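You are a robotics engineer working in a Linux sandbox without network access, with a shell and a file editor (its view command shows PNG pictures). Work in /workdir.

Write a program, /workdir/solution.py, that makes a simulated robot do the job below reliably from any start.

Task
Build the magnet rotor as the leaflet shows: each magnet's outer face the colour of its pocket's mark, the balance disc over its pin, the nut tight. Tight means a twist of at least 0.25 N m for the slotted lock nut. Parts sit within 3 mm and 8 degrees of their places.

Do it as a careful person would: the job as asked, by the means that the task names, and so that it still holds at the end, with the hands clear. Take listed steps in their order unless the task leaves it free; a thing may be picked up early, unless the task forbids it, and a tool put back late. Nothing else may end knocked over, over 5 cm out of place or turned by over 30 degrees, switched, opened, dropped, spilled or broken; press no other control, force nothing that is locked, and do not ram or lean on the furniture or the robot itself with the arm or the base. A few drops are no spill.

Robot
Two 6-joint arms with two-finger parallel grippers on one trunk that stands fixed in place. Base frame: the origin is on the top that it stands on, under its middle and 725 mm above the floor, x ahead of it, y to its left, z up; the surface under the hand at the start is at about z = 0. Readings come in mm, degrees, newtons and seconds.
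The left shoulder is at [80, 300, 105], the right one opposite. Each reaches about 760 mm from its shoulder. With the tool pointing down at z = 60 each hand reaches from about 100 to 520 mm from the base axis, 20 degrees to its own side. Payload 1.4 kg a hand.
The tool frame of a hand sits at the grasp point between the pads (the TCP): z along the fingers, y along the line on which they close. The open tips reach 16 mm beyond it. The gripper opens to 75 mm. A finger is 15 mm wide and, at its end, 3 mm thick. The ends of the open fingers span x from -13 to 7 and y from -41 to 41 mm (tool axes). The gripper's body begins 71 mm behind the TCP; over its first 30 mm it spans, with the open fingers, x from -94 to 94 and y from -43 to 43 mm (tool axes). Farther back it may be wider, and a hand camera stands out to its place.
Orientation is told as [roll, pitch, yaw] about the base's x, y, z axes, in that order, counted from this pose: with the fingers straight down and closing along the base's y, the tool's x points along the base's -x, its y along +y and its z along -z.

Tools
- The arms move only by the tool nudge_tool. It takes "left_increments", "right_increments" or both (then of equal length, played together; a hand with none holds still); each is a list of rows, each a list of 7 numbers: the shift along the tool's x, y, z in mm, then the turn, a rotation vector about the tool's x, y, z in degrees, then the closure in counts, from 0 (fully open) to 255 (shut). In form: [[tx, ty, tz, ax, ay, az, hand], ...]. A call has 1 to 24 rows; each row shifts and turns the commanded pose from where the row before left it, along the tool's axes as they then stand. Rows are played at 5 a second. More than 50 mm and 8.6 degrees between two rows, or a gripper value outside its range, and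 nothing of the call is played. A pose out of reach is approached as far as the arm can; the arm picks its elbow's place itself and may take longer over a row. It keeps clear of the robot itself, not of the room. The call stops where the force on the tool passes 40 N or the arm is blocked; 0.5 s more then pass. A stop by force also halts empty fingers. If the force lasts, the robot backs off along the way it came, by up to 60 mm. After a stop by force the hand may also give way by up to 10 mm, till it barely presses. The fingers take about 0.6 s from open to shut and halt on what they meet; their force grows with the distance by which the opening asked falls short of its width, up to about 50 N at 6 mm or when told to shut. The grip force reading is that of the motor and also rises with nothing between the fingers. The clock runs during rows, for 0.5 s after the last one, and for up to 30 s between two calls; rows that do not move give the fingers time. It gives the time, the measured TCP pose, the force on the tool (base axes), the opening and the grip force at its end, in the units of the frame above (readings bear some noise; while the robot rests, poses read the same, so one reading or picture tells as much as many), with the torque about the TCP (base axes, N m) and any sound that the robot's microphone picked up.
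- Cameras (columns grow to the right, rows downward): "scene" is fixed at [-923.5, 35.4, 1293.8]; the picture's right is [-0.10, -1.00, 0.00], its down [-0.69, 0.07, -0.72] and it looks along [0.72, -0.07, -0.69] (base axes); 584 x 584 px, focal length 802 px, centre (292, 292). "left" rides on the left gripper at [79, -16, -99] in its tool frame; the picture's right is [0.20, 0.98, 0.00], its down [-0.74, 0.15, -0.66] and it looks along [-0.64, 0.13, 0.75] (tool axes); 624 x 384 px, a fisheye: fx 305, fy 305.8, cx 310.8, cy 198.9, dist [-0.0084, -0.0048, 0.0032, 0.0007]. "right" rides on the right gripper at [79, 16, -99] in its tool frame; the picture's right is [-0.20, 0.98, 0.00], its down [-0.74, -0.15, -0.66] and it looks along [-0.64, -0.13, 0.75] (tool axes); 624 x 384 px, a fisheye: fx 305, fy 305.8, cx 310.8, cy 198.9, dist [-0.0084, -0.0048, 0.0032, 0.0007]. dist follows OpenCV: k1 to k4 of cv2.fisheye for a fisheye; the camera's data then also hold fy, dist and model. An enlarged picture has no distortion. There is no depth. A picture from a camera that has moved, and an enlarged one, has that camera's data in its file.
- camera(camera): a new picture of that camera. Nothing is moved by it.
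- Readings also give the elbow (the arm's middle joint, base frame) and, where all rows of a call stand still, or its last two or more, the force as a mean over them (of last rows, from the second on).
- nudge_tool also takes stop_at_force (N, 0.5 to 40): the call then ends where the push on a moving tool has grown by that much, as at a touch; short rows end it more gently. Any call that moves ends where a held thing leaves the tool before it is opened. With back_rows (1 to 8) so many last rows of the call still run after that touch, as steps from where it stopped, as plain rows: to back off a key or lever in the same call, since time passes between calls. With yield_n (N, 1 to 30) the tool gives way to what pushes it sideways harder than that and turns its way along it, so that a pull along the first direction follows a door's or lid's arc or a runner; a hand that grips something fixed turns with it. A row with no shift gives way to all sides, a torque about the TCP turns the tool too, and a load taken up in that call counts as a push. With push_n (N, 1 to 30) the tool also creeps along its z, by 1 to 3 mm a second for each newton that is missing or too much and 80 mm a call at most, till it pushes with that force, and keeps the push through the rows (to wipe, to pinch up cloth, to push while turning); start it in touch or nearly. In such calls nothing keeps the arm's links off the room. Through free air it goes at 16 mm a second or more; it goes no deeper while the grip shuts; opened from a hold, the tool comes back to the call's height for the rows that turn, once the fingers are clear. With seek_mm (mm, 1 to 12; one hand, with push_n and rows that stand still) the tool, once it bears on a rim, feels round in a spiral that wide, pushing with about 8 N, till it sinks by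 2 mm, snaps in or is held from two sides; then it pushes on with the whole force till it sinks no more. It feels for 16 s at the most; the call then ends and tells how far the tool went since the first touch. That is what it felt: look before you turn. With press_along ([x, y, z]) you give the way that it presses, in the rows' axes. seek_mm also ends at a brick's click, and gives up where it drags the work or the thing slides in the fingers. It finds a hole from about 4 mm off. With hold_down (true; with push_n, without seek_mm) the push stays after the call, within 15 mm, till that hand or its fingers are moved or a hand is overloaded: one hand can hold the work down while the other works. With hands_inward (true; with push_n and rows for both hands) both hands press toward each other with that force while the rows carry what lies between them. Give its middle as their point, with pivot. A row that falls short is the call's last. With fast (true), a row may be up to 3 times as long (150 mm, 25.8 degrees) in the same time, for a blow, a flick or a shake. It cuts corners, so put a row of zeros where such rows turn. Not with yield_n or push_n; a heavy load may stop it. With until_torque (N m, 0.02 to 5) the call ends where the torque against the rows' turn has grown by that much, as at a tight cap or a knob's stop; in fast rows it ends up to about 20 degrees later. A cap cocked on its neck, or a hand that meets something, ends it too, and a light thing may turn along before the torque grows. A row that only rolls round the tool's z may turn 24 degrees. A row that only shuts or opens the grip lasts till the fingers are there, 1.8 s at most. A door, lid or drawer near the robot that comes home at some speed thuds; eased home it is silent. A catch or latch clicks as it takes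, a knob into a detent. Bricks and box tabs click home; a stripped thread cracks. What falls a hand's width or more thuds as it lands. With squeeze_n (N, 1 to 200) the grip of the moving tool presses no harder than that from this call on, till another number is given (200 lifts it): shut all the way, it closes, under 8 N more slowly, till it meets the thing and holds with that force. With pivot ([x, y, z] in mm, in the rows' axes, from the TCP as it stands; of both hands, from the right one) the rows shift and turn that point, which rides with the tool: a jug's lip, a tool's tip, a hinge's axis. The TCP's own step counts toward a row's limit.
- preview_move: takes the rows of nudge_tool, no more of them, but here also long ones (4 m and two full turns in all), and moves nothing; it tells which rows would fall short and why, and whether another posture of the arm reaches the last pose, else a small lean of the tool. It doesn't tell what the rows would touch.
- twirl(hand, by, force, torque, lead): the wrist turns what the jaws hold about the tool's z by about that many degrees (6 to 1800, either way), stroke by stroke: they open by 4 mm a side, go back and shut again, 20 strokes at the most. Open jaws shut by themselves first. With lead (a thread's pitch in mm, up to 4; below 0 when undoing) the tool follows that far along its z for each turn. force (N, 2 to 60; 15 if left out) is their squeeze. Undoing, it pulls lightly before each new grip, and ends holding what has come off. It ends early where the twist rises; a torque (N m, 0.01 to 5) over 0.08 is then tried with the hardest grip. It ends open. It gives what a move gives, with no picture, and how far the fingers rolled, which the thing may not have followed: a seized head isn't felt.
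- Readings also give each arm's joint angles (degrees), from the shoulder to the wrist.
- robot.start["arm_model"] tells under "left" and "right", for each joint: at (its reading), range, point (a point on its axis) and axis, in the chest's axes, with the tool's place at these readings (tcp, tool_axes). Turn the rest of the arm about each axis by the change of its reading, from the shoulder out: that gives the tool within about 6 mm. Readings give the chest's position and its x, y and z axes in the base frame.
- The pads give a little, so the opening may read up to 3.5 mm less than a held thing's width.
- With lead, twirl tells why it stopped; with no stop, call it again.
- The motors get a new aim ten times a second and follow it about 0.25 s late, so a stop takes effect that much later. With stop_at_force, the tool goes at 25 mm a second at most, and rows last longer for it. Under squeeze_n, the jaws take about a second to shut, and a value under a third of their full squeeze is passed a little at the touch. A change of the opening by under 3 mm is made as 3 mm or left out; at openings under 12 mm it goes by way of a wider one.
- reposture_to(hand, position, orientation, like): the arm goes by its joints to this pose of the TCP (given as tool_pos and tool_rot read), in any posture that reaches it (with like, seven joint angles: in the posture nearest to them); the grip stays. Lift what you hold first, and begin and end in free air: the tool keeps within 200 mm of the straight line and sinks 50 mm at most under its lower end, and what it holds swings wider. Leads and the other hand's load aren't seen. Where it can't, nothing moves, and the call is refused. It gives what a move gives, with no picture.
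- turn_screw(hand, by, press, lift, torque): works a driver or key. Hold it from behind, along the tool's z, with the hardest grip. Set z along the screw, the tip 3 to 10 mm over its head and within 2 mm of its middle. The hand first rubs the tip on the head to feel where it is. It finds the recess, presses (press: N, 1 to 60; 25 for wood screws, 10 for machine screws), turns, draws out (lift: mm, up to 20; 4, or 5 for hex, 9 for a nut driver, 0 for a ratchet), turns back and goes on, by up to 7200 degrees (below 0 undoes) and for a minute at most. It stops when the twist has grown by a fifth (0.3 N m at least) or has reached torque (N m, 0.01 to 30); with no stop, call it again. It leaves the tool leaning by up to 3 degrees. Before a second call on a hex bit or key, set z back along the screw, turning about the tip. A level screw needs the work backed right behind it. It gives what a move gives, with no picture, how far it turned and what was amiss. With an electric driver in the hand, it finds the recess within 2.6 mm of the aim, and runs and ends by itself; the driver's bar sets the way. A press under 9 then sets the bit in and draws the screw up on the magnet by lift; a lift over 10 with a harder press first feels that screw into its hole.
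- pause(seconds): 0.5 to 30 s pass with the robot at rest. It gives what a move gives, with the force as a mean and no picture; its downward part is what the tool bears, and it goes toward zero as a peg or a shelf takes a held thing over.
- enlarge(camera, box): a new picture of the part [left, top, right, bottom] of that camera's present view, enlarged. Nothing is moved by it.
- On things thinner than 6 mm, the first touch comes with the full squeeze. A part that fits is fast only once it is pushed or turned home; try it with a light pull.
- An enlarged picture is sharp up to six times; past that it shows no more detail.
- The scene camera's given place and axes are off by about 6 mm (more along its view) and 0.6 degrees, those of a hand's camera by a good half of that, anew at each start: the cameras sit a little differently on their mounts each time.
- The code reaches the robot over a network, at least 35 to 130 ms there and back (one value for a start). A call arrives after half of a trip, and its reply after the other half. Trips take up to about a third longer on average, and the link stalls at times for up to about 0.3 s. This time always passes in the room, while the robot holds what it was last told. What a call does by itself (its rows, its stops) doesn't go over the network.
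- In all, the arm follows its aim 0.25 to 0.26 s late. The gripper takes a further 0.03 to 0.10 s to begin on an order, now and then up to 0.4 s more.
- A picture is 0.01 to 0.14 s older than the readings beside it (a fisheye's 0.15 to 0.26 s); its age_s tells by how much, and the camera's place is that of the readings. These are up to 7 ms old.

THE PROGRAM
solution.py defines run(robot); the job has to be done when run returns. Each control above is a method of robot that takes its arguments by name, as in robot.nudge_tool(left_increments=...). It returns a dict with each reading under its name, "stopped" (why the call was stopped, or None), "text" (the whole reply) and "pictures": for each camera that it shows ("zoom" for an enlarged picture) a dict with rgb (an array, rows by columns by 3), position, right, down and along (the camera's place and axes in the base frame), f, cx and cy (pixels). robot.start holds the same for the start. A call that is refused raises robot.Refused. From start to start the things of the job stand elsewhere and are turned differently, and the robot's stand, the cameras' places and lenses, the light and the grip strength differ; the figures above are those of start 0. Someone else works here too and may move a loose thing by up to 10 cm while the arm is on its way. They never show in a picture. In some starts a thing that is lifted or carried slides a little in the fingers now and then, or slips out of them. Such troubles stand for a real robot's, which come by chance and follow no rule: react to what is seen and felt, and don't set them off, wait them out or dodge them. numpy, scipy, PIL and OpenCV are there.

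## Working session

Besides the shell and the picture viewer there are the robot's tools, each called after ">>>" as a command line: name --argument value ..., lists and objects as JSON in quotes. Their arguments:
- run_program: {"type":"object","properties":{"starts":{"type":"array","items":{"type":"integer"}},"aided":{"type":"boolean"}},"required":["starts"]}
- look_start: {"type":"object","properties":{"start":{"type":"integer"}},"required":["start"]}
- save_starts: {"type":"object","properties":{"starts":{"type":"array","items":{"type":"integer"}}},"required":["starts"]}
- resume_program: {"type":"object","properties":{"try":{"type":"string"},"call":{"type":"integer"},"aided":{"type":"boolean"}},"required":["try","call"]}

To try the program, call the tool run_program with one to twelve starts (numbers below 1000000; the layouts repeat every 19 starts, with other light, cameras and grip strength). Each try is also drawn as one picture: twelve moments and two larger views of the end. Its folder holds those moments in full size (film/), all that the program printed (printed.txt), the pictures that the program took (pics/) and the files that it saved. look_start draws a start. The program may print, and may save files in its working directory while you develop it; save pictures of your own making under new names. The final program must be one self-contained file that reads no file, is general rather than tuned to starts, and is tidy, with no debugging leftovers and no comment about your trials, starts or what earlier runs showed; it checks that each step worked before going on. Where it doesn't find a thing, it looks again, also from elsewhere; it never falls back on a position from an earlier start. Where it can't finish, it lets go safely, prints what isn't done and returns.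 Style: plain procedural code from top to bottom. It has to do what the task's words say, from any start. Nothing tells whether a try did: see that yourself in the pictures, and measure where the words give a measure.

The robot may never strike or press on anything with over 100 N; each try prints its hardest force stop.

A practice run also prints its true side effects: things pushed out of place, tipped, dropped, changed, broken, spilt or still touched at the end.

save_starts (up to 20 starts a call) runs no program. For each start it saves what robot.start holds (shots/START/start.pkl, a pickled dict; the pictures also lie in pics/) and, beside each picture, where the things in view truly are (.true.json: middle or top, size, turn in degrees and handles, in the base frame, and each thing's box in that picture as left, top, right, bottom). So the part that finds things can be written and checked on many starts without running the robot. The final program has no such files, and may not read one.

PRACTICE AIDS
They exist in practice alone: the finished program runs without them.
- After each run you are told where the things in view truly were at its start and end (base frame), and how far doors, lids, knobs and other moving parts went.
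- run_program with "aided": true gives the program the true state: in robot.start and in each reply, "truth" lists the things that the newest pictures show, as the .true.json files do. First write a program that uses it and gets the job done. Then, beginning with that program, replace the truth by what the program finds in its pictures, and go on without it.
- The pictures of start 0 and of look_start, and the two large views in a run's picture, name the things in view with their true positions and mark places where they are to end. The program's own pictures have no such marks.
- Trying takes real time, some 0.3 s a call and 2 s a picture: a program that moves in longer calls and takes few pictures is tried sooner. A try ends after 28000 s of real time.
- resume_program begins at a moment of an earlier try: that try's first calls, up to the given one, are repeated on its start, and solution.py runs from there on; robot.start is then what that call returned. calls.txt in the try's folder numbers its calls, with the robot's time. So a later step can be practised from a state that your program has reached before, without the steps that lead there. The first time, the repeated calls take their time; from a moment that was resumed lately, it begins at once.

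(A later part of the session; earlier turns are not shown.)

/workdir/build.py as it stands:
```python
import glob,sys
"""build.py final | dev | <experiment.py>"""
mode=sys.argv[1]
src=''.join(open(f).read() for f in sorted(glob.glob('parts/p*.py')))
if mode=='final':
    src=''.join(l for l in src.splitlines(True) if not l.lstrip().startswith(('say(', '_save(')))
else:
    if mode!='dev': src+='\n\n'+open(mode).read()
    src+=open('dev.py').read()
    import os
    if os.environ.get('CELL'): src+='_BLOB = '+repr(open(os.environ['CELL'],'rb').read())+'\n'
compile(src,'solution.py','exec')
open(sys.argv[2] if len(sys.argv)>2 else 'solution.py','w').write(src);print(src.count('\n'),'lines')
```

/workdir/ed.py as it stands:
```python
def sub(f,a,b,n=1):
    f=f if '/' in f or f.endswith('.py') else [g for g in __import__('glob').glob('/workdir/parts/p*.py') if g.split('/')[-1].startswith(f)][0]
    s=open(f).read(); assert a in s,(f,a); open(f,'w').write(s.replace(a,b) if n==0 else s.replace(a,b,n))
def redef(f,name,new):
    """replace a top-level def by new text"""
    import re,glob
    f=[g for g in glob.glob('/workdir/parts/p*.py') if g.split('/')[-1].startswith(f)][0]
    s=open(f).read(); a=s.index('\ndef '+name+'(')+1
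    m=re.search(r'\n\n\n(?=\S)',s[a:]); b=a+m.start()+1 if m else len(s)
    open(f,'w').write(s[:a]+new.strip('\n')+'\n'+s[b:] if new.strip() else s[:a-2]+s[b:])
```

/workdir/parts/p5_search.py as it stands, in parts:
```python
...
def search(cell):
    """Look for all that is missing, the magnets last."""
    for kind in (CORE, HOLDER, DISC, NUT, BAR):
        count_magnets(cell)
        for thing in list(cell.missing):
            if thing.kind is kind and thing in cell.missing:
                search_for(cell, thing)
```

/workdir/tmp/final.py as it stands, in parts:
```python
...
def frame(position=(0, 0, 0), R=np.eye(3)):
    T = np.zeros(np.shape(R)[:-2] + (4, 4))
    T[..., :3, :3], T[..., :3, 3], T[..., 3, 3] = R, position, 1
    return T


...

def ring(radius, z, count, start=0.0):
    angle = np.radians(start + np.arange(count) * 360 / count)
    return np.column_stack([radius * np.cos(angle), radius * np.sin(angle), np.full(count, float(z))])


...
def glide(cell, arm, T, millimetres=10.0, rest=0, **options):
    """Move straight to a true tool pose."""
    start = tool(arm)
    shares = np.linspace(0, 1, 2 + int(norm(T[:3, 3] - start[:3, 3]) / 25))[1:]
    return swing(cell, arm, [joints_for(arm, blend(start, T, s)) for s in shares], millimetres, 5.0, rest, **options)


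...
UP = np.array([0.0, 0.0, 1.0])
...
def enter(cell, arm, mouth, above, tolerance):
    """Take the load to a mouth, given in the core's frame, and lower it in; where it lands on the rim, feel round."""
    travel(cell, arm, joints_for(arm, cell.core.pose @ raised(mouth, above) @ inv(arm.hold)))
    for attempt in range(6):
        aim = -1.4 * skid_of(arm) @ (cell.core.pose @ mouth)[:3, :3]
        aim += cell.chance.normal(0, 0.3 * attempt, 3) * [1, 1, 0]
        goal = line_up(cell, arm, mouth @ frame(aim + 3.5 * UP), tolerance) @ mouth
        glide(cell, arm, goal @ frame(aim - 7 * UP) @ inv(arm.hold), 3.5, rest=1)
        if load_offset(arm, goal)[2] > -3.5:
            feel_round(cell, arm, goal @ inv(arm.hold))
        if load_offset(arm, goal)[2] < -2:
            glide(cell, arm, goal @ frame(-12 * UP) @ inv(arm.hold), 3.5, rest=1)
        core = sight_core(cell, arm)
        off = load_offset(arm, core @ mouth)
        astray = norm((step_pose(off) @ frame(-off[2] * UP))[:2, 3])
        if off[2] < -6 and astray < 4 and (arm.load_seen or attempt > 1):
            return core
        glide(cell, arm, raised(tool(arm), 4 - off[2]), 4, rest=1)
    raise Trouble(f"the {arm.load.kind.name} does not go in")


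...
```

```bash
cd /workdir && python - <<'E'
import glob,re,numpy as np
rows=[]
for f in sorted(glob.glob('runs/03[5-9]_start*/dev.txt')+glob.glob('runs/042_start*/dev.txt')):
    L=[l for l in open(f) if re.search(r'\] (enter|  felt|  seen|pick)',l)]
    kind=None
    for i,l in enumerate(L):
        if '] pick' in l: kind=l.split('] pick ')[1].split()[0]
        if '] enter' in l and i+1<len(L) and 'felt' in L[i+1]:
            print(f[5:17],kind,l.split('] ',1)[1].strip()[:90],'|',L[i+1].split('] ',1)[1].strip()[:45],'|',L[i+2].split('] ',1)[1].strip()[:40] if i+2<len(L) else '')
E
```

```text
035_start151 magnet enter 0 [0.6 0.3 0. ] [-1.1  0.3  0.2 -0.4  0.9 -0.2] | felt [ 2.2 -0.8 -4.4  0.3 -0.7  0. ] | seen [  1.5   0.3 -12.    0.3  -0.9   0.
035_start151 magnet enter 0 [0.5 0.5 0. ] [-0.2  0.2 -1.  -0.4  0.4  0. ] | felt [  2.2  -0.6 -10.1   0.6  -1.2  -0.1] | seen [  0.9   0.5 -12.3   0.   -0.9  -0.
035_start151 magnet enter 0 [-0.3 -0.7  0. ] [ 0.2  0.4 -1.7  0.6 -0.7  0.1] | felt [  0.9  -1.6 -12.5  -1.    1.   -0.1] | seen [  0.8  -1.2 -15.   -0.5  -0.1   0.
035_start152 magnet enter 0 [-0.4 -1.2  0. ] [ 0.6  2.4  1.2  1.5 -0.3 -0.1] | felt [-0.3 -4.1 -7.3 -1.5  0.3 -0. ] | seen [ -0.6  -2.8 -12.2  -0.5   0.1  -0.
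035_start152 magnet enter 0 [0.6 0.8 0. ] [-0.7 -0.1  0.2 -0.7  0.9 -0.5] | felt [  1.2   1.  -10.1   0.8  -1.2   0.1] | seen [ -0.1   1.1 -16.3   0.1  -0.3  -0.
035_start153 magnet enter 0 [-0.7 -0.2  0. ] [-0.8 -1.9 -0.2 -0.1 -0.6  0.2] | felt [-1.7 -0.  -4.2 -0.4  0.9 -0. ] | seen [ -0.9  -0.1 -12.5  -0.1   0.6   0.
035_start153 magnet enter 0 [0.5 0.9 0. ] [ 2.   1.2  0.1  0.  -0.   0. ] | felt [ 2.7  4.4  0.3  0.5 -0.5 -0.5] | seen [ 1.6  5.7  0.7  0.4 -0.3 -0.7] []
035_start153 magnet enter 1 [0.6 1.  0. ] [ 2.9  1.2 -0.1 -0.  -0.2  0.2] | felt [ 0.6 -0.3 -7.6  0.2 -1.1 -0.2] | seen [ -0.2  -0.3 -14.8  -0.1  -0.5  -0.
035_start155 magnet enter 0 [-1.2  0.   0. ] [ 0.5 -1.  -1.6 -0.1 -0.6 -0.1] | felt [ -1.3  -0.4 -10.3  -0.3   1.4  -0.2] | seen [ -0.9   0.1 -14.   -0.4   1.   -0.
035_start157 magnet enter 0 [-0.1  1.3  0. ] [ 0.2  0.4 -0.8 -0.9 -0.1  0.3] | felt [-0.1  2.1 -7.   1.1  0.   0. ] | seen [ -0.2   1.3 -12.6   0.3   0.1  -0.
035_start158 magnet enter 0 [ 1.1 -0.6  0. ] [ 2.6  0.9 -0.2  0.3 -0.4 -0.2] | felt [ 0.4 -0.4 -6.1 -1.  -0.3 -0. ] | seen [ -0.2   0.1 -14.7  -0.8  -0.1  -0.
035_start158 balance enter 0 [-1.3  0.4  0. ] [-2.9  0.3 -3.1 -0.5 -0.9 -0.2] | felt [-5.9 -2.  -0.  -0.2  0.6 -0.7] | seen [-5.8 -2.   0.1 -0.2  0.5 -0.8] []
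035_start159 magnet enter 0 [0.8 0.8 0. ] [ 1.5  1.8 -0.7 -0.3  0.6  0. ] | felt [ 1.   0.6 -3.7  0.2 -0.6  0. ] | seen [  0.6   0.3 -13.    0.4  -0.4  -0.
035_start159 magnet enter 0 [1.1 0.8 0. ] [ 3.7  0.9 -0.1 -0.7 -0.1  0.5] | felt [ 1.1  1.5 -7.   0.9 -0.9 -0.2] | seen [ -0.4   0.6 -13.3   0.4  -0.2  -0.
035_start160 magnet enter 0 [ 1.  -0.5  0. ] [-0.4 -0.3 -2.7  0.5  0.5  0. ] | felt [ 0.3 -0.6 -6.9 -0.5 -0.5  0. ] | seen [ -0.   -0.3 -12.7  -0.1  -1.5  -0.
035_start161 magnet enter 0 [0.8 0.6 0. ] [ 2.5  1.1  0.2 -0.9 -0.2 -0.2] | felt [ 0.8  1.  -6.4  1.  -1.  -0.4] | seen [ -0.7   0.6 -14.    0.6   0.3  -0.
036_start163 magnet enter 0 [-1.  -0.4  0. ] [-0.1  1.5  1.1  0.9 -0.2 -0.1] | felt [-0.5 -0.7 -6.5 -0.4  1.2 -0.1] | seen [  0.8  -0.1 -12.6  -0.2   0.6  -0.
036_start164 magnet enter 0 [ 0.3 -1.1  0. ] [ 1.6 -0.4 -1.   0.8 -0.   0.1] | felt [-0.5 -1.  -6.  -0.9 -0.  -0.1] | seen [  0.2  -0.1 -13.6  -0.1   0.1  -0.
036_start164 magnet enter 0 [-0.2 -1.   0. ] [ 0.5 -1.6  0.9  0.  -1.  -0.4] | felt [ 0.   0.1 -7.8 -0.4  1.   0. ] | seen [ -0.2   0.8 -16.2   0.1   0.1  -0.
036_start165 magnet enter 0 [0.6 0.3 0. ] [ 2.8 -0.1 -0.9 -0.3  0.3 -0. ] | felt [ 1.2 -0.9 -5.1 -0.1 -1.1 -0.1] | seen [  0.3   0.2 -12.9  -0.2   0.2  -0.
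036_start165 magnet enter 0 [-0.9  0.5  0. ] [ 0.9  0.6 -3.4 -0.1 -0.5  0.2] | felt [ 0.2  0.5 -3.2  0.7 -0.2  0.1] | seen [  1.5   0.5 -10.    0.5  -1.2  -0.
036_start165 magnet enter 0 [-0.1  0.5  0. ] [-0.   0.7 -3.   0.  -0.   0.1] | felt [ 1.   2.9 -9.1  2.   0.3  0.3] | seen [ -0.3  -1.  -12.3   0.5  -0.1  -0.
036_start167 magnet enter 0 [ 0.1 -0.5  0. ] [ 0.4 -0.3  2.   0.8 -0.2 -0.2] | felt [-0.  -0.1  2.3  0.2 -0.1  0. ] | seen [ 0.8 -0.3  2.5  0.3  0.2 -0.2] [([
036_start167 magnet enter 1 [-0.2 -0.7  0. ] [-0.2  0.8  1.9  1.2 -0.3 -0.1] | felt [ 0.1  0.7  2.1  0.5  0.2 -0. ] | seen [ 0.5  0.9  2.3  0.6  0.4 -0. ] [([
036_start167 magnet enter 2 [ 0.9 -0.7  0. ] [ 1.1  0.6  1.7  1.3 -0.3 -0. ] | felt [ 0.5  0.9  2.1  0.3 -0.1 -0.2] | seen [ 0.8  0.5  2.4  0.4 -0.  -0.3] [([
036_start167 magnet enter 3 [-0.2 -2.3  0. ] [ 0.2 -1.4  1.4  1.1 -0.4 -0. ] | felt [ 0.4 -0.8  2.   0.   0.  -0.1] | seen [ 0.2 -1.   2.4  0.2  0.2 -0.2] [([
036_start167 magnet enter 4 [-1.5 -0.1  0. ] [-0.9  1.2  1.5  1.1 -0.5  0. ] | felt [-0.4  1.1  1.8  0.3 -0.1  0.1] | seen [-0.7  1.2  2.4  0.4  0.1  0.1] [([
036_start167 magnet enter 5 [-0.2 -1.1  0. ] [-0.2 -1.1  1.8  0.8 -0.3  0.1] | felt [-0.  -0.4  2.1  0.2 -0.1 -0.3] | seen [ 1.1 -0.9  2.4  0.2  0.1 -0.4] [([
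036_start167 magnet enter 0 [-0.2 -1.4  0. ] [-0.6 -0.  -3.2  0.7 -0.2  0.2] | felt [ 1.  -1.6 -5.3 -0.7  0.2 -0. ] | seen [  0.1  -1.4 -13.   -0.2   0.1  -0.
036_start168 magnet enter 0 [0.8 0.7 0. ] [ 1.8  1.  -0.4 -0.7  0.1 -0.1] | felt [ 1.2  1.3 -6.2  0.4 -1.2 -0.1] | seen [ -0.7   0.8 -14.3   0.5   0.1   0.
036_start168 magnet enter 0 [-0.5 -1.   0. ] [ 0.1 -1.3 -3.5  0.3 -0.5  0.1] | felt [ 0.3 -1.8 -7.9 -1.2  0.9 -0.3] | seen [ -0.3  -0.9 -14.1  -0.5   0.5  -0.
036_start170 magnet enter 0 [-0.5  0.7  0. ] [ 2.  -2.2  1.4 -0.9 -1.2 -0.4] | felt [ 3.1 -5.3  1.7 -0.9 -0.8 -0.6] | seen [ 1.6 -7.5  2.  -0.9 -1.  -0.6] [([
036_start170 magnet enter 1 [-0.7  0.5  0. ] [ 2.3 -2.2  1.8 -0.9 -1.2 -0.1] | felt [ 2.6 -4.8  1.3 -0.9 -0.6 -0.4] | seen [ 1.3 -6.7  1.9 -1.1 -0.6 -0.7] [([
036_start170 magnet enter 2 [-1.5  1.3  0. ] [ 1.4 -4.9  1.1 -1.6 -1.1 -0.6] | felt [ 3.  -4.5  1.5 -0.6 -0.6 -0.6] | seen [ 1.6 -6.   2.  -0.7 -0.7 -0.7] [([
036_start170 magnet enter 3 [-0.3  0.2  0. ] [ 3.4 -4.4  1.2 -1.1 -1.2 -0.1] | felt [ 2.9 -4.9  1.2 -0.8 -0.6 -0.3] | seen [ 1.3 -7.   1.8 -0.9 -0.7 -0.5] [([
036_start170 magnet enter 4 [ 1.  -1.7  0. ] [ 3.1 -5.4  1.7 -1.  -1.  -0.5] | felt [ 2.6 -4.6  1.3 -0.9 -0.7 -0.4] | seen [ 1.2 -6.5  1.9 -1.  -0.7 -0.9] [([
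036_start170 magnet enter 5 [-0.   0.3  0. ] [ 3.  -2.2  1.5 -0.6 -0.9 -0.1] | felt [ 1.9 -3.9  1.4 -0.4 -0.6 -0.2] | seen [ 0.6 -5.9  2.  -0.5 -0.7 -0.6] [([
036_start170 magnet enter 0 [0.1 0.7 0. ] [-0.5 -0.5  0.5 -1.   0.4 -0.1] | felt [ 0.9  1.5 -3.1  0.3 -0.3 -0.3] | seen [ -0.1   1.7 -12.6   0.6  -0.4   0.
036_start176 magnet enter 0 [0.9 0.4 0. ] [ 0.5  2.7  0.3 -0.2  0.7  0.1] | felt [ 1.   1.6 -6.2  0.1 -1.1 -0.1] | seen [ -0.5   0.8 -12.1   0.2   0.5  -0.
036_start176 magnet enter 0 [ 0.9 -0.5  0. ] [ 0.7 -1.7 -0.7  0.2  0.4  0.4] | felt [ 0.9 -0.2 -7.1 -0.9 -0.9  0.1] | seen [  0.7   0.  -14.1  -0.1  -0.6  -0.
036_start177 magnet enter 0 [-0.4  1.   0. ] [-1.2  1.2  0.3 -0.2 -0.6  0.2] | felt [-0.8  0.7 -6.3  1.4  0.7 -0.3] | seen [ -0.7  -1.8 -14.2  -0.1   1.   -0.
036_start178 magnet enter 0 [0.9 0.8 0. ] [ 1.5  1.6 -0.7 -0.5  0.6  0.1] | felt [ 0.5  0.1 -2.8 -0.4 -0.3 -0.4] | seen [  0.6  -0.  -12.2  -1.   -0.7  -0.
036_start178 magnet enter 0 [-1.2  0.7  0. ] [-1.3  1.3 -0.5 -0.6 -0.3 -0.1] | felt [-0.7  0.3 -4.8  0.6  0.2 -0.1] | seen [  0.3   0.1 -13.2  -0.1  -0.   -0.
037_start212 magnet enter 0 [-0.4  0.7  0. ] [-0.2 -0.1 -1.5 -0.4 -0.4 -0.1] | felt [  1.4   2.7 -11.4   0.9   0.6   0.1] | seen [ -0.5   1.  -14.3   0.5   0.   -0.
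037_start214 magnet enter 0 [-0.1  1.3  0. ] [ 3.  -1.5 -1.3 -0.8 -0.5  0.3] | felt [-0.5  2.2 -6.4  1.2 -0.4 -0.2] | seen [  0.3   1.5 -12.7   0.6  -0.6  -0.
037_start214 magnet enter 0 [0.9 0.2 0. ] [ 0.9 -1.3 -1.6 -0.4  0.3  0.1] | felt [-0.   0.4 -5.8  0.1 -0.8 -0.2] | seen [ -0.9   0.2 -11.6   0.2   0.2  -0.
037_start215 magnet enter 0 [ 1.  -0.7  0. ] [ 0.6 -0.4 -1.   0.7  0.4 -0.1] | felt [ 2.5 -0.1 -6.3 -0.7 -0.9  0.1] | seen [  2.   -0.  -13.1  -0.2  -0.6   0.
037_start216 magnet enter 0 [-0.4 -1.   0. ] [-0.3  1.1 -3.2  0.8 -0.5  0. ] | felt [-0.7  0.8 -4.5 -0.3  0.6  0.2] | seen [  0.2   1.  -12.8   0.3  -0.1   0.
037_start219 magnet enter 0 [ 0.6 -0.4  0. ] [-0.2 -0.8 -2.7  0.1  0.7  0.2] | felt [ 0.8 -0.8 -3.7 -0.6 -0.7  0.2] | seen [  0.5   0.3 -12.6  -0.4  -0.1  -0.
037_start220 magnet enter 0 [-0.9 -0.4  0. ] [-0.2 -0.1  4.3  0.6 -0.7 -0.1] | felt [-0.1 -1.3 -4.3 -0.2  0.8 -0.5] | seen [ 1.8 -0.7 -9.8  0.4  0.4 -0.5] []
037_start221 magnet enter 0 [ 0.3 -1.2  0. ] [-4.4 -0.1 -0.   0.8  1.1  0.4] | felt [ 0.1 -2.6 -5.6 -1.1 -0.1  0.2] | seen [ -0.6  -2.1 -12.1  -0.7   0.2  -0.
037_start221 magnet enter 0 [-0.1  1.3  0. ] [ 1.6 -0.  -2.  -0.4 -0.3  0.1] | felt [ 0.2  3.1 -7.   1.  -0.2 -0.2] | seen [ -0.3   1.9 -13.9   0.6   0.2   0.
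037_start227 magnet enter 0 [0.6 0.4 0. ] [ 2.2 -0.6 -3.3 -0.7  0.2  0.1] | felt [ 2.1 -0.9 -3.9  0.2 -0.7 -0.4] | seen [  0.8   0.1 -13.1  -0.1  -0.3   0.
037_start227 magnet enter 0 [-0.4  0.7  0. ] [-1.3 -0.2 -0.9 -0.2 -0.1 -0.2] | felt [  1.    3.2 -11.3   1.4   0.8   0.2] | seen [ -0.5   1.4 -13.9   0.8  -0.   -0.
038_start162 magnet enter 0 [ 1.  -0.5  0. ] [ 0.8 -2.3 -0.4  0.6  0.2  0.4] | felt [ 0.2 -0.6 -7.  -0.8 -0.5 -0.3] | seen [  0.3  -0.7 -13.9  -0.9  -0.9  -0.
038_start164 magnet enter 0 [-0.4  0.8  0. ] [ 1.5  3.2  0.1  0.2 -1.1  0.2] | felt [-0.5  1.7 -7.4  1.3  0.2 -0.1] | seen [ -0.4  -1.1 -13.   -0.5   0.3  -0.
038_start166 magnet enter 0 [-0.9  0.5  0. ] [-2.2  0.3  0.9 -0.7 -0.  -0. ] | felt [ 0.3  0.5 -4.4  0.8 -0.1  0. ] | seen [  0.6   0.5 -11.5   0.   -0.3  -0.
038_start166 magnet enter 0 [-0.2 -0.7  0. ] [ 0.9  3.9 -2.5  1.7 -0.2  0.1] | felt [ 0.9 -3.9 -2.  -0.8 -0.6  0.1] | seen [ 0.6  3.  -1.8  1.8 -0.4 -0.2] [([
038_start166 magnet enter 1 [ 0.3 -0.7  0. ] [ 1.5  0.4 -2.8  0.7 -0.4 -0.1] | felt [ 1.  -3.7 -2.3 -0.7 -0.5  0.2] | seen [-0.7  6.2 -4.7  2.2  0.2  0.6] [([
038_start167 magnet enter 0 [-0.2 -1.3  0. ] [-0.1 -2.  -0.4  0.8 -0.2  0.1] | felt [-1.  -0.4 -5.  -0.7  0.3  0.2] | seen [  0.   -0.9 -13.   -0.6   0.2  -0.
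038_start170 magnet enter 0 [-1.1  0.   0. ] [ 2.8 -0.6 -3.1 -0.1 -0.7  0. ] | felt [ 1.2 -0.4 -9.7  0.2  1.  -0. ] | seen [  1.6  -0.1 -11.1   0.3  -0.    0.
038_start174 magnet enter 0 [0.1 1.1 0. ] [ 0.2  0.9 -0.4 -0.2 -0.   0. ] | felt [ -1.5   2.9 -11.3   2.2  -0.1  -0.1] | seen [ -0.4   3.  -16.1   1.5   0.1  -0.
038_start176 magnet enter 0 [-1.4 -0.3  0. ] [ 0.8 -0.4 -2.5  0.3 -0.6 -0.1] | felt [-1.7  0.9 -7.7  0.1  1.2  0.4] | seen [  0.   -0.5 -12.2   0.2  -0.1   0.
042_start300 magnet enter 0 [ 0.8 -1.   0. ] [ 0.8 -2.6 -0.3 -0.1  0.4  0.2] | felt [-0.2 -2.1 -5.3 -1.2 -0.2  0.3] | seen [  0.1  -0.8 -13.6  -0.6   0.1  -0.
042_start302 magnet enter 0 [0.8 0.2 0. ] [ 1.2  0.4 -1.4 -0.1  0.4 -0. ] | felt [ 8.2  4.6 -1.8  0.9 -1.5 -0.4] | seen [ 6.9  6.1 -0.8  0.9 -1.2 -0.8] []
042_start302 magnet enter 1 [0.4 0.3 0. ] [-0.4  0.4 -3.1 -0.   0.3 -0.1] | felt [ 7.8  4.5 -1.8  0.7 -1.6 -0.3] | seen [ 7.   5.9 -0.9  0.8 -1.3 -0.6] []
042_start302 magnet enter 2 [0.1 0.1 0. ] [-0.1  0.  -1.9 -0.2  0.6 -0.1] | felt [ 7.4  4.8 -1.   0.6 -1.5 -0.3] | seen [ 6.4  6.4 -0.9  0.6 -1.2 -0.6] []
042_start302 magnet enter 3 [1.1 1.  0. ] [-0.5 -0.  -3.1 -0.2  0.6  0.1] | felt [ 7.2  6.5 -1.   0.8 -1.3 -0.6] | seen [ 6.6  8.2 -0.8  1.  -1.1 -1. ] []
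042_start302 magnet enter 4 [ 1.8 -1.3  0. ] [ 0.7 -1.5 -1.3 -0.1  0.8  0.1] | felt [ 6.5  4.6 -1.7  0.5 -1.2 -0.3] | seen [ 5.3  6.7 -0.9  0.5 -0.8 -0.7] []
042_start302 magnet enter 5 [1.3 0.3 0. ] [-0.6 -0.4 -2.2 -0.2  0.7 -0. ] | felt [ 8.1  5.5 -1.1  0.7 -1.4 -0.1] | seen [ 7.7  6.6 -0.9  0.8 -1.3 -0.3] []
042_start302 magnet enter 0 [ 0.2 -0.8  0. ] [-0.3 -1.8  0.6  0.4  0.2  0.1] | felt [ 0.3 -7.9 -0.6 -1.5  0.1  0.1] | seen [ 1.8 -7.8 -0.6 -1.5  0.  -0.1] []
042_start302 magnet enter 0 [ 0.6 -0.7  0. ] [ 0.1 -0.1 -2.4 -0.   0.1  0. ] | felt [ 0.3 -2.1 -6.1 -1.1 -0.7 -0.3] | seen [ -0.2  -0.7 -11.5  -0.4  -0.2  -0.
042_start303 magnet enter 0 [0.1 1.1 0. ] [ 1.4 -0.1  0.9 -0.7 -0.2  0.1] | felt [ 0.2  1.5 -9.3  0.8 -0.4  0.2] | seen [ -0.4   0.8 -15.3   0.5   0.1   0.
042_start304 magnet enter 0 [0.1 0.8 0. ] [ 1.2 -3.8  0.5 -1.3 -0.2  0.4] | felt [  0.8   1.6 -14.1   1.5  -0.4  -0.2] | seen [ -0.3   1.8 -15.4   0.6  -0.3  -0.
042_start305 magnet enter 0 [-0.4  0.9  0. ] [-1.   1.7 -1.6 -0.1  0.  -0.1] | felt [-3.3 -0.5 -1.1  0.4  0.5 -0.5] | seen [-3.4 -1.1 -0.8  0.1  0.1 -0.6] []
042_start306 magnet enter 0 [-0.6  0.7  0. ] [-0.8 -1.2 -3.4 -0.7 -0.5  0.1] | felt [-1.5  0.4 -4.6  0.6  0.8 -0.2] | seen [ -0.5  -1.  -12.8  -0.4   0.4  -0.
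042_start307 magnet enter 0 [ 0.5 -0.5  0. ] [ 0.4 -1.8 -1.3 -0.2  0.2 -0.1] | felt [-0.3 -0.8 -5.  -0.7 -0.2  0.1] | seen [ -0.    0.4 -13.5  -0.1  -0.1  -0.
042_start308 magnet enter 0 [ 0.4 -1.2  0. ] [-2.   3.8  0.   0.8  0.4  0. ] | felt [-0.9 -2.8 -4.9 -1.2 -0.1 -0. ] | seen [ -0.2  -2.2 -12.2  -1.   -0.    0.
042_start309 magnet enter 0 [-0.4  0.8  0. ] [ 0.3  0.2  3.7 -0.7 -1.   0.1] | felt [ 0.8  1.3  3.1  0.4 -0.7 -0.2] | seen [ 0.8  1.5  3.8  0.5 -0.8 -0.2] []
042_start309 magnet enter 1 [-1.   0.9  0. ] [-0.8  0.4  3.6 -0.6 -0.9  0.1] | felt [ 0.7  1.9  3.   0.3 -0.7  0.1] | seen [ 0.8  1.3  3.8  0.2 -0.7  0.1] []
042_start309 magnet enter 0 [ 0.3 -1.2  0. ] [-0.2 -0.4 -1.2  0.3  0.2 -0. ] | felt [-0.  -1.9 -6.7 -0.9 -0.  -0.2] | seen [ -0.1  -1.2 -13.9  -0.4  -0.6   0.
042_start309 magnet enter 0 [-0.1  1.3  0. ] [ 2.1 -4.2 -0.9 -1.  -0.3  0.1] | felt [-0.2  1.9 -6.7  1.3  0.1 -0.2] | seen [ -0.4   1.  -13.1   0.8  -0.2  -0.
042_start310 magnet enter 0 [-1.1 -0.6  0. ] [-2.8  0.1  0.   1.  -0.   0.1] | felt [-0.7 -1.  -5.9 -0.8  0.7  0.1] | seen [  0.2  -0.3 -12.6  -0.2   0.1   0.
042_start310 magnet enter 0 [0.6 0.8 0. ] [-1.1  0.2 -1.3 -0.3  0.9 -0.2] | felt [ 0.2  1.4 -4.8  0.1 -0.5  0. ] | seen [ -0.3   1.8 -12.5   0.3  -0.1   0.
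042_start311 magnet enter 0 [ 0.5 -1.6  0. ] [ 0.3 -0.3 -2.1  0.8  0.4 -0.2] | felt [-0.2 -1.7 -4.8 -0.7  0.2  0.1] | seen [  0.5  -0.6 -12.2  -0.3  -0.2  -0.
```

```bash
cd /workdir && cp -r parts parts_v7 && cat > tmp/edit17.py <<'E'
import sys; sys.path.insert(0,'/workdir')
from ed import *
sub('p1','''def ring(radius, z, count, start=0.0):
    angle = np.radians(start + np.arange(count) * 360 / count)''','''def ring(radius, z, count):
    angle = np.radians(np.arange(count) * 360 / count)''')
sub('p6','''        glide(cell, arm, goal @ frame(aim - 7 * UP) @ inv(arm.hold), 3.5, rest=1)''','''        glide(cell, arm, goal @ frame(aim - (7 + 2 * (attempt % 3)) * UP) @ inv(arm.hold), 3.5, rest=1)''')
E
python tmp/edit17.py && grep -n "ring(" dev.py e1*.py | head; python build.py final tmp/final.py && python lint.py; python build.py dev
```

```text
e12.py:8:    way = ring(1, 0, 8)[np.arange(n) % 8] * np.linspace(radius / 3, radius, n)[:, None]
2157 lines
painted unused local {'eye'}
calibrate_camera unused local {'eye'}
step_pose shadows {'step'}
ring shadows {'z'}
hand_spheres shadows {'x', 'z'}
blocks_of shadows {'x', 'y'}
obstacles shadows {'x', 'y', 'z'}
gaps shadows {'x', 'y', 'z'}
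play shadows {'step'}
circle shadows {'z'}
finger_edges shadows {'x', 'z'}
finger_bodies shadows {'x', 'z'}
magnet_edges shadows {'z'}
close_up shadows {'step'}
painted shadows {'x', 'y'}
pin_detail shadows {'z'}
calibrate_camera shadows {'x', 'z'}
measure_load shadows {'step'}
find_leaflet shadows {'x', 'y', 'step'}
find_wall shadows {'step'}
drag shadows {'step'}
feel_round shadows {'step'}
persist shadows {'step'}
run shadows {'step'}
attrs never read {'side', 'q'}
2275 lines
```

```bash
cd /workdir && cat parts/p5_search.py
```

```text
# ---------------------------------------------------------------- searching

CELL = 4.0
BENCH = np.pad(grid(CELL, 420, 640) + [360, 0], ((0, 0), (0, 1))).reshape(211, 321, 3)


def bench_charts(view, height):
    """Two maps of a level plane, 1 for yes, -1 for no and 0 where unseen: unlike the bench; red or blue."""
    points = BENCH + height * UP
    uv = project(view, points)
    seen = inside(view, uv) & in_sight(points, view.pose[:3, 3], view.bodies, 2)
    red, green, blue = np.moveaxis(np.log(sample(cv2.blur(view.rgb, (2, 2)), uv) + 5), -1, 0)
    tint = np.dstack([(red - blue) / 2, green - (red + blue) / 2, green])
    greenish = seen & (tint[..., 1] > 0.09)
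    if greenish.sum() < 500:
        return 0.0 * seen, 0.0 * seen
    warmer, greener, lighter = np.moveaxis(tint - np.median(tint[greenish], axis=0), -1, 0)
    unlike = np.maximum(np.hypot(warmer, greener) / 0.04 - 2.5, (-lighter - 0.65) / 0.15).clip(-1, 1)
    gaudy = np.float32(seen & (abs(warmer) > 0.17) & (greener < -0.2))
    gaudy = cv2.dilate(gaudy, cv2.getStructuringElement(cv2.MORPH_ELLIPSE, (7, 7)))
    return seen * unlike, 2 * cv2.GaussianBlur(gaudy, (0, 0), 1) - 1


def likeness(chart, within, around):
    """For each place on a map, how far it says yes at the points within and no at the points around."""
    kernel = np.zeros((151, 151), np.float32)
    for points, sign in ((within, 1), (around, -1)):
        np.add.at(kernel, tuple(np.round(points[:, :2] / CELL).astype(int).T + 75), sign / len(points) / 2)
    return cv2.filter2D(np.float32(chart), -1, kernel, borderType=cv2.BORDER_CONSTANT)


def rings(*radii):
    return np.vstack([ring(radius, 0, 80) for radius in radii])


def peaks(score):
    """Up to three places on the bench, well apart, where a map is highest and above zero."""
    spots = []
    while score.max() > 0 and len(spots) < 3:
        spots.append(BENCH[np.unravel_index(score.argmax(), score.shape)])
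        say('spot', spots[-1], score.max())
        score[norm(BENCH - spots[-1], axis=-1) < 60] = 0
    return spots


def likely_spots(cell, view, thing):
    """The places on the bench that look most like the core, a holder, the disc or the nut."""
    kind = thing.kind
    if thing.handled:
        scenery = [carry(other.pose, 1.06 * other.kind.hull) for other in cell.scenery]
        view = behind(view, view.bodies + core_bodies(cell) + scenery)
    unlike, gaudy = bench_charts(view, {CORE: CORE_TOP - 4, HOLDER: 25, DISC: 4, NUT: 7}[kind])
    if kind is CORE:
        return peaks(likeness(unlike, rings(25, 48), rings(70, 85)) + likeness(gaudy, rings(53), rings(20, 85)) - 1.1)
    if kind is HOLDER:
        return peaks(likeness(unlike, rings(25, 50), rings(85, 95)) + likeness(gaudy, rings(40), rings(85)) - 1.1)
    if kind is DISC:
        return peaks(likeness(unlike, rings(28, 42), rings(60, 66)) - 0.72 + 0.25 * thing.handled)
    return peaks(likeness(unlike, rings(14), rings(32, 38)) - 0.75 + 0.25 * thing.handled)


def magnet_spots(cell, view, near, reach):
    """The places round a point, on the bench or on the core, that show red or blue which belongs to nothing known."""
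    on_bench = cv2.fillConvexPoly(0 * cell.room, cv2.convexHull(cv2.findNonZero(np.uint8(cell.room > 20))), 1)
    on_core = norm((BENCH - cell.core.pose[:3, 3])[..., :2], axis=-1) < 75
    spots = []
    for height, region in ((HOLDER_TOP + 2, on_bench), (CORE_TOP + 6, on_core)):
        colours, telling = strange_colours(cell, view, BENCH + height * UP)
        area = CELL**2 * np.float32(abs(colours) * telling * region * (norm(BENCH - near, axis=-1) < reach))
        spots += [spot + height * UP for spot in peaks(121 * cv2.blur(area, (11, 11)) - 100)]
    return spots


def resting(kind, spot, R):
    """The pose of a thing that rests in this attitude with its middle over a spot."""
    T = frame(spot, R) @ frame(-kind.middle)
    return raised(T, spot[2] - carry(T, kind.hull)[:, 2].min())


def attitudes(thing):
    """The ways in which a thing may stand; one that was dropped may lean on another, and the nut stand on its rim."""
    ways = [turn(2, yaw) for yaw in np.arange(0, thing.kind.period or 1, 6)]
    if thing.handled:
        ways += [turn(2, yaw) @ turn(1, tilt) for yaw in range(0, 360, 30) for tilt in (12, 24)]
        ways += [turn(2, yaw) @ turn(1, 90) for yaw in range(0, 180, 10) if thing.kind is NUT]
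    return ways


def slot_colours(view, T):
    return [painted(view, T @ flat(slot), 22) for slot in SLOTS]


def fit_holder(view, holder, T):
    """A holder is nearly square, so its magnets decide how it stands. Returns its pose and the fit's quality."""
    turned = locate(view, holder, holder_edges, [T @ flat((0, 0, 0), 90)], 8)[0]
    T = max(T, turned, key=lambda T: norm([colour or 0 for colour in slot_colours(view, T)]))
    slots = [slot for slot, colour in zip(SLOTS, slot_colours(view, T)) if abs(colour or 0) > 0.3]
    if not slots:
        return T, 0.0
    guesses = [spun(T, (0, 0, 0), yaw) for yaw in (-4, 0, 4)]
    return locate(view, holder, lambda eye: holder_edges(eye, slots), guesses, 12)


def read_slots(cell, holder, T):
    """Note which slots of a holder, just seen at T, bear a magnet, and which way round."""
    say('slots', slot_colours(holder.view, T))
    for slot, colour in zip(SLOTS, slot_colours(holder.view, T)):
        known = [magnet for magnet in riders(cell, holder) if apart(magnet.slot, slot) < 1]
        if colour is not None and abs(colour) > 0.6:
            magnet = known[0] if known else new_thing(BAR, holder=holder)
            magnet.slot = flat(slot, 180 * (colour < 0))
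            magnet.pose = holder.pose @ magnet.slot
            cell.things += [] if known else [magnet]
        elif colour is not None and abs(colour) < 0.15 and known:
            cell.things.remove(known[0])


def read_pockets(cell, T):
    """Note which pockets of the core, just seen at T, have a magnet flush in them, the right way round.

    Returns how well each pocket bears that out; None for one that is hidden.
    """
    view = behind(cell.core.view, cell.core.view.bodies + core_bodies(cell)[1:])
    colours = [painted(view, T @ pocket(index, -MAGNET[2]), MAGNET[2]) for index in range(8)]
    say('pockets', [c if c is None else round(float(c), 2) for c in colours])
    cell.filled |= {index for index, colour in enumerate(colours) if colour is not None and colour > 0.6}
    return colours


def count_magnets(cell):
    """Keep no more magnets on the missing list than are unaccounted for, and at least one if any is."""
    if len(cell.filled) + len(all_of(cell, BAR)) > 8:
        for magnet in all_of(cell, BAR):
            if magnet.holder is None:
                mislay(cell, magnet, magnet.pose)
    lacking = max(0, 8 - len(cell.filled) - len(all_of(cell, BAR)))
    for magnet in [thing for thing in cell.missing if thing.kind is BAR][lacking:]:
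        cell.missing.remove(magnet)
    if lacking and not cell.missing:
        emptier = min(all_of(cell, HOLDER), key=lambda holder: len(riders(cell, holder)))
        cell.missing.append(new_thing(BAR, emptier.pose))


def recover(cell, thing):
    cell.missing.remove(thing)
    cell.things.append(thing)


def plausible(cell, thing, T):
    """Whether a thing may truly lie as it was fitted, and isn't one that is known already."""
    if thing.handled:
        lowest = carry(T, thing.kind.hull)[:, 2].min()
        return -12 < lowest < (CORE_TOP + 25 if apart(T, cell.core.pose) < 75 else 52)
    twin = any(apart(T, other.pose) < 105 for other in all_of(cell, thing.kind))
    return abs(T[2, 3] - thing.kind.level) < 70 and T[2, 2] > 0.98 and not twin


def identify(cell, arm, thing, spot, span=0.0):
    """Look closely whether a missing thing is at this spot, and take it in if so."""
    kind = thing.kind
    guesses = [resting(kind, spot, R) if thing.handled else frame(spot + kind.level * UP, R) for R in attitudes(thing)]
    span += 12 + kind.radius / 4
    view = close_up(cell, arm, carry(guesses[0], kind.hull), span + 15 * thing.handled + 4)
    if view is None:
        return False
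    view = behind(view, view.bodies + core_bodies(cell))
    T, quality = locate(view, thing, kind.edges, guesses, span)
    if kind is HOLDER:
        T, quality = fit_holder(view, thing, T)
    say('identify', kind.name, quality, T[:3, 3], T[2, :3], _true(kind.name, T[:3, 3]))
    if quality < 0.7 or len(visible_edges(view, kind.edges, T)) < 60 or not plausible(cell, thing, T):
        return False
    recover(cell, thing)
    thing.view = view
    read_details(cell, thing, note(cell, arm, thing, T))
    return True


def read_details(cell, thing, T):
    """Read a holder's slots, the core's pockets or the disc's hole. Returns the pose, the disc's with x to the hole."""
    if thing.kind is HOLDER:
        read_slots(cell, thing, T)
    if thing.kind is CORE:
        read_pockets(cell, T)
    spin = flat((0, 0, 0), (hole_turn(thing.view, T) or 0) if thing.kind is DISC else 0)
    thing.pose = thing.pose @ spin
    if thing.sighting is not None:
        thing.sighting.seen = thing.sighting.seen @ spin
    return T @ spin


def look_in_fixtures(cell, arm, thing):
    """See whether a missing thing has come to sit in a slot, in a pocket or on the shaft. Tells whether it has."""
    for base in [cell.core] + (all_of(cell, HOLDER) if thing.kind is BAR else []):
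        T = measure(cell, arm, base, 20) if in_view(arm, base) else None
        if T is not None and thing.kind is BAR:
            read_details(cell, base, T)
            count_magnets(cell)
        elif T is not None and measure_on_shaft(cell, thing, T):
            recover(cell, thing)
        if thing not in cell.missing:
            return True
    return False


def scan(cell, arm, things):
    """Take a wide picture and follow up whatever in it may be one of these missing things."""
    picture = cell.robot.camera(camera=arm.name)["pictures"][arm.name]
    for thing in things:
        for spot in likely_spots(cell, hand_view(arm, picture), thing):
            taken = any(apart(spot, other.pose) < other.kind.radius * 0.8 for other in cell.things)
            if (thing.handled or not taken) and identify(cell, arm, thing, spot):
                break
    return picture


def make_out_magnet(cell, magnet, spot):
    """Look at a spot from several sides for a missing magnet, however it lies, and take it in. Tells whether it has."""
    space, clues = (grid(2.0, 64, 64, 40) + spot + 10 * UP).reshape(65, 65, 41, 3), []
    for arm, q in stations(cell, new_thing(BAR, flat(spot - BAR.middle)), 130)[:6]:
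        travel(cell, arm, q, OPEN)
        if look_in_fixtures(cell, arm, magnet):
            return True
        view = close_up(cell, arm, space[::64, ::64, ::40].reshape(-1, 3))
        clues.append((view.pose[:3, 3], *strange_colours(cell, view, space)))
        if len(clues) < 3:
            continue
        T, hits, misses = fit_colours(cell, space, clues)
        say('colours', spot, carry(T, BAR.middle), T[2, :3], hits, misses, _true('magnet', carry(T, BAR.middle)))
        if (hits > 100).sum() >= 2 and hits.sum() > 4 * misses.sum() and plausible(cell, magnet, T):
            magnet.pose = either_way(BAR, T)[0]
            if measure(cell, arm, magnet, 8) is not None:
                recover(cell, magnet)
                return True
    return False


def lookouts(cell, arm, slews):
    """Joint readings high above the bench with the camera looking down."""
    inward = -np.sign(arm.foot[1])
    q = np.array([[inward * slew, *PARKED[1:4], 30 * side, -108 * side] for side in (1, -1) for slew in slews[::side]])
    return q[clearance(cell, arm, q, OPEN) > 30]


def find_leaflet(chart):
    """The leaflet's pose, by its lower edge and its two ends."""
    def patch(ys, near, far):
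        return np.array([(side * x, y, 0) for y in ys for x in range(near, far, 4) for side in (-1, 1)])

    within = np.vstack([patch((-84, -70), 0, 200), patch(range(-88, -60, 2), 170, 200)])
    around = np.vstack([patch((-108, -122), 0, 200), patch(range(-104, -76, 2), 225, 255)])
    scores = np.array([likeness(chart.clip(-1, 1), within @ turn(2, yaw).T, around @ turn(2, yaw).T)
                       for yaw in range(0, 360, 3)])
    step, *place = np.unravel_index(scores.argmax(), scores.shape)
    say('leaflet', BENCH[tuple(place)], 3 * step, scores.max())
    return flat(BENCH[tuple(place)], 3 * step)


def find_wall(charts, leaflet):
    """The pose of the wall behind the leaflet, by the step that its foot makes on the maps."""
    local = np.broadcast_to(carry(inv(leaflet), BENCH), charts.shape + (3,))
    seen, steps = (charts != 0) & (abs(local[..., 0]) > 250), []
    for yaw in range(-30, 31, 2):
        strips = (local[seen] @ turn(2, yaw)[:, 1] / CELL).clip(0, 109).astype(int)
        profile = np.bincount(strips, charts[seen], 110) / (np.bincount(strips, minlength=110) + 20)
        steps.append(np.convolve(profile, np.repeat([1, -1], 8), "same")[20:100])
    step, strip = np.unravel_index(np.argmax(steps), np.shape(steps))
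    say('wall', 2 * step - 30, CELL * (strip + 20), np.max(steps) / 8)
    return leaflet @ flat((0, 0, 0), 2 * step - 30) @ frame((0, CELL * (strip + 20), 0))


def survey(cell):
    """Look over the whole bench with both hands; note where it is bare, and what the arms must keep clear of."""
    shots = []
    for arm in cell.arms:
        for q in lookouts(cell, arm, (10, 40, 70)):
            travel(cell, arm, q, OPEN)
            known = cell.core in cell.things
            shots.append((arm, arm.reading, scan(cell, arm, list(cell.missing))))
            if known and in_view(arm, cell.core):
                measure(cell, arm, cell.core, 45)
    charts = np.array([bench_charts(hand_view(Record(**{**vars(arm), "reading": reading}), picture), 0)[0]
                       for arm, reading, picture in shots], np.float32)
    chart = (charts + charts.clip(max=0)).sum(0) / 2
    leaflet = find_leaflet(chart)
    cell.scenery = [new_thing(LEAFLET, leaflet), new_thing(WALL, find_wall(charts, leaflet))]
    cell.room = CELL * cv2.distanceTransform(np.uint8(cv2.blur(chart, (5, 5)) < -0.1), cv2.DIST_L2, 5)


def in_view(arm, thing):
    T, points = tool(arm), carry(thing.pose, thing.kind.hull)
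    camera, fingers = T @ arm.mount, [carry(T, body) for body in finger_bodies(arm.width)]
    framed = inside(arm.lens, pixels(arm.lens, carry(inv(camera), points)))
    return np.mean(framed & in_sight(points, camera[:3, 3], fingers, 2)) > 0.9


def stations(cell, thing, nearest):
    """Arms and joint readings for looking at a thing, those of the nearer arm first."""
    arms = sorted(cell.arms, key=lambda arm: apart(arm.foot, thing.pose))
    return [(arm, q) for arm in arms for q in viewpoints(cell, arm, thing, nearest)]


def search_for(cell, thing):
    """Look for a missing thing: first round the place where it was last known to be, then everywhere.

    A magnet that doesn't show nearby is left for later while there are others, which may well hide it.
    """
    looks, hints, checked = [], [], []
    if thing.pose is not None:
        below = thing.pose[:3, 3] * [1, 1, 0]
        by_core = thing.handled and apart(below, cell.core.pose) < 110
        looks = stations(cell, cell.core if by_core else new_thing(thing.kind, flat(below)), 200)[:5]
        hints = [below] * thing.handled + [cell.core.pose[:3, 3]] * int(by_core)
    close_looks = len(looks)
    for slews, arm in itertools.product(((-25, 25, 55), (10, 40, 70)), cell.arms):
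        looks += [(arm, q) for q in lookouts(cell, arm, slews)]
    for count, (arm, q) in enumerate(looks):
        if count >= close_looks and thing.kind is BAR and all_of(cell, BAR):
            return
        travel(cell, arm, q, OPEN)
        if thing.handled and look_in_fixtures(cell, arm, thing):
            return
        if thing.kind is BAR:
            view = hand_view(arm, scan(cell, arm, []))
            for spot in magnet_spots(cell, view, below, 200 if count < close_looks else np.inf):
                if all(norm(spot - old) > 40 for old in checked) and make_out_magnet(cell, thing, spot):
                    return
                checked.append(spot)
        else:
            scan(cell, arm, [thing])
            if thing not in cell.missing or any(identify(cell, arm, thing, spot, 40) for spot in hints):
                return
    raise Trouble(f"the {thing.kind.name} is not to be found")


def search(cell):
    """Look for all that is missing, the magnets last."""
    for kind in (CORE, HOLDER, DISC, NUT, BAR):
        count_magnets(cell)
        for thing in list(cell.missing):
            if thing.kind is kind and thing in cell.missing:
                search_for(cell, thing)
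```

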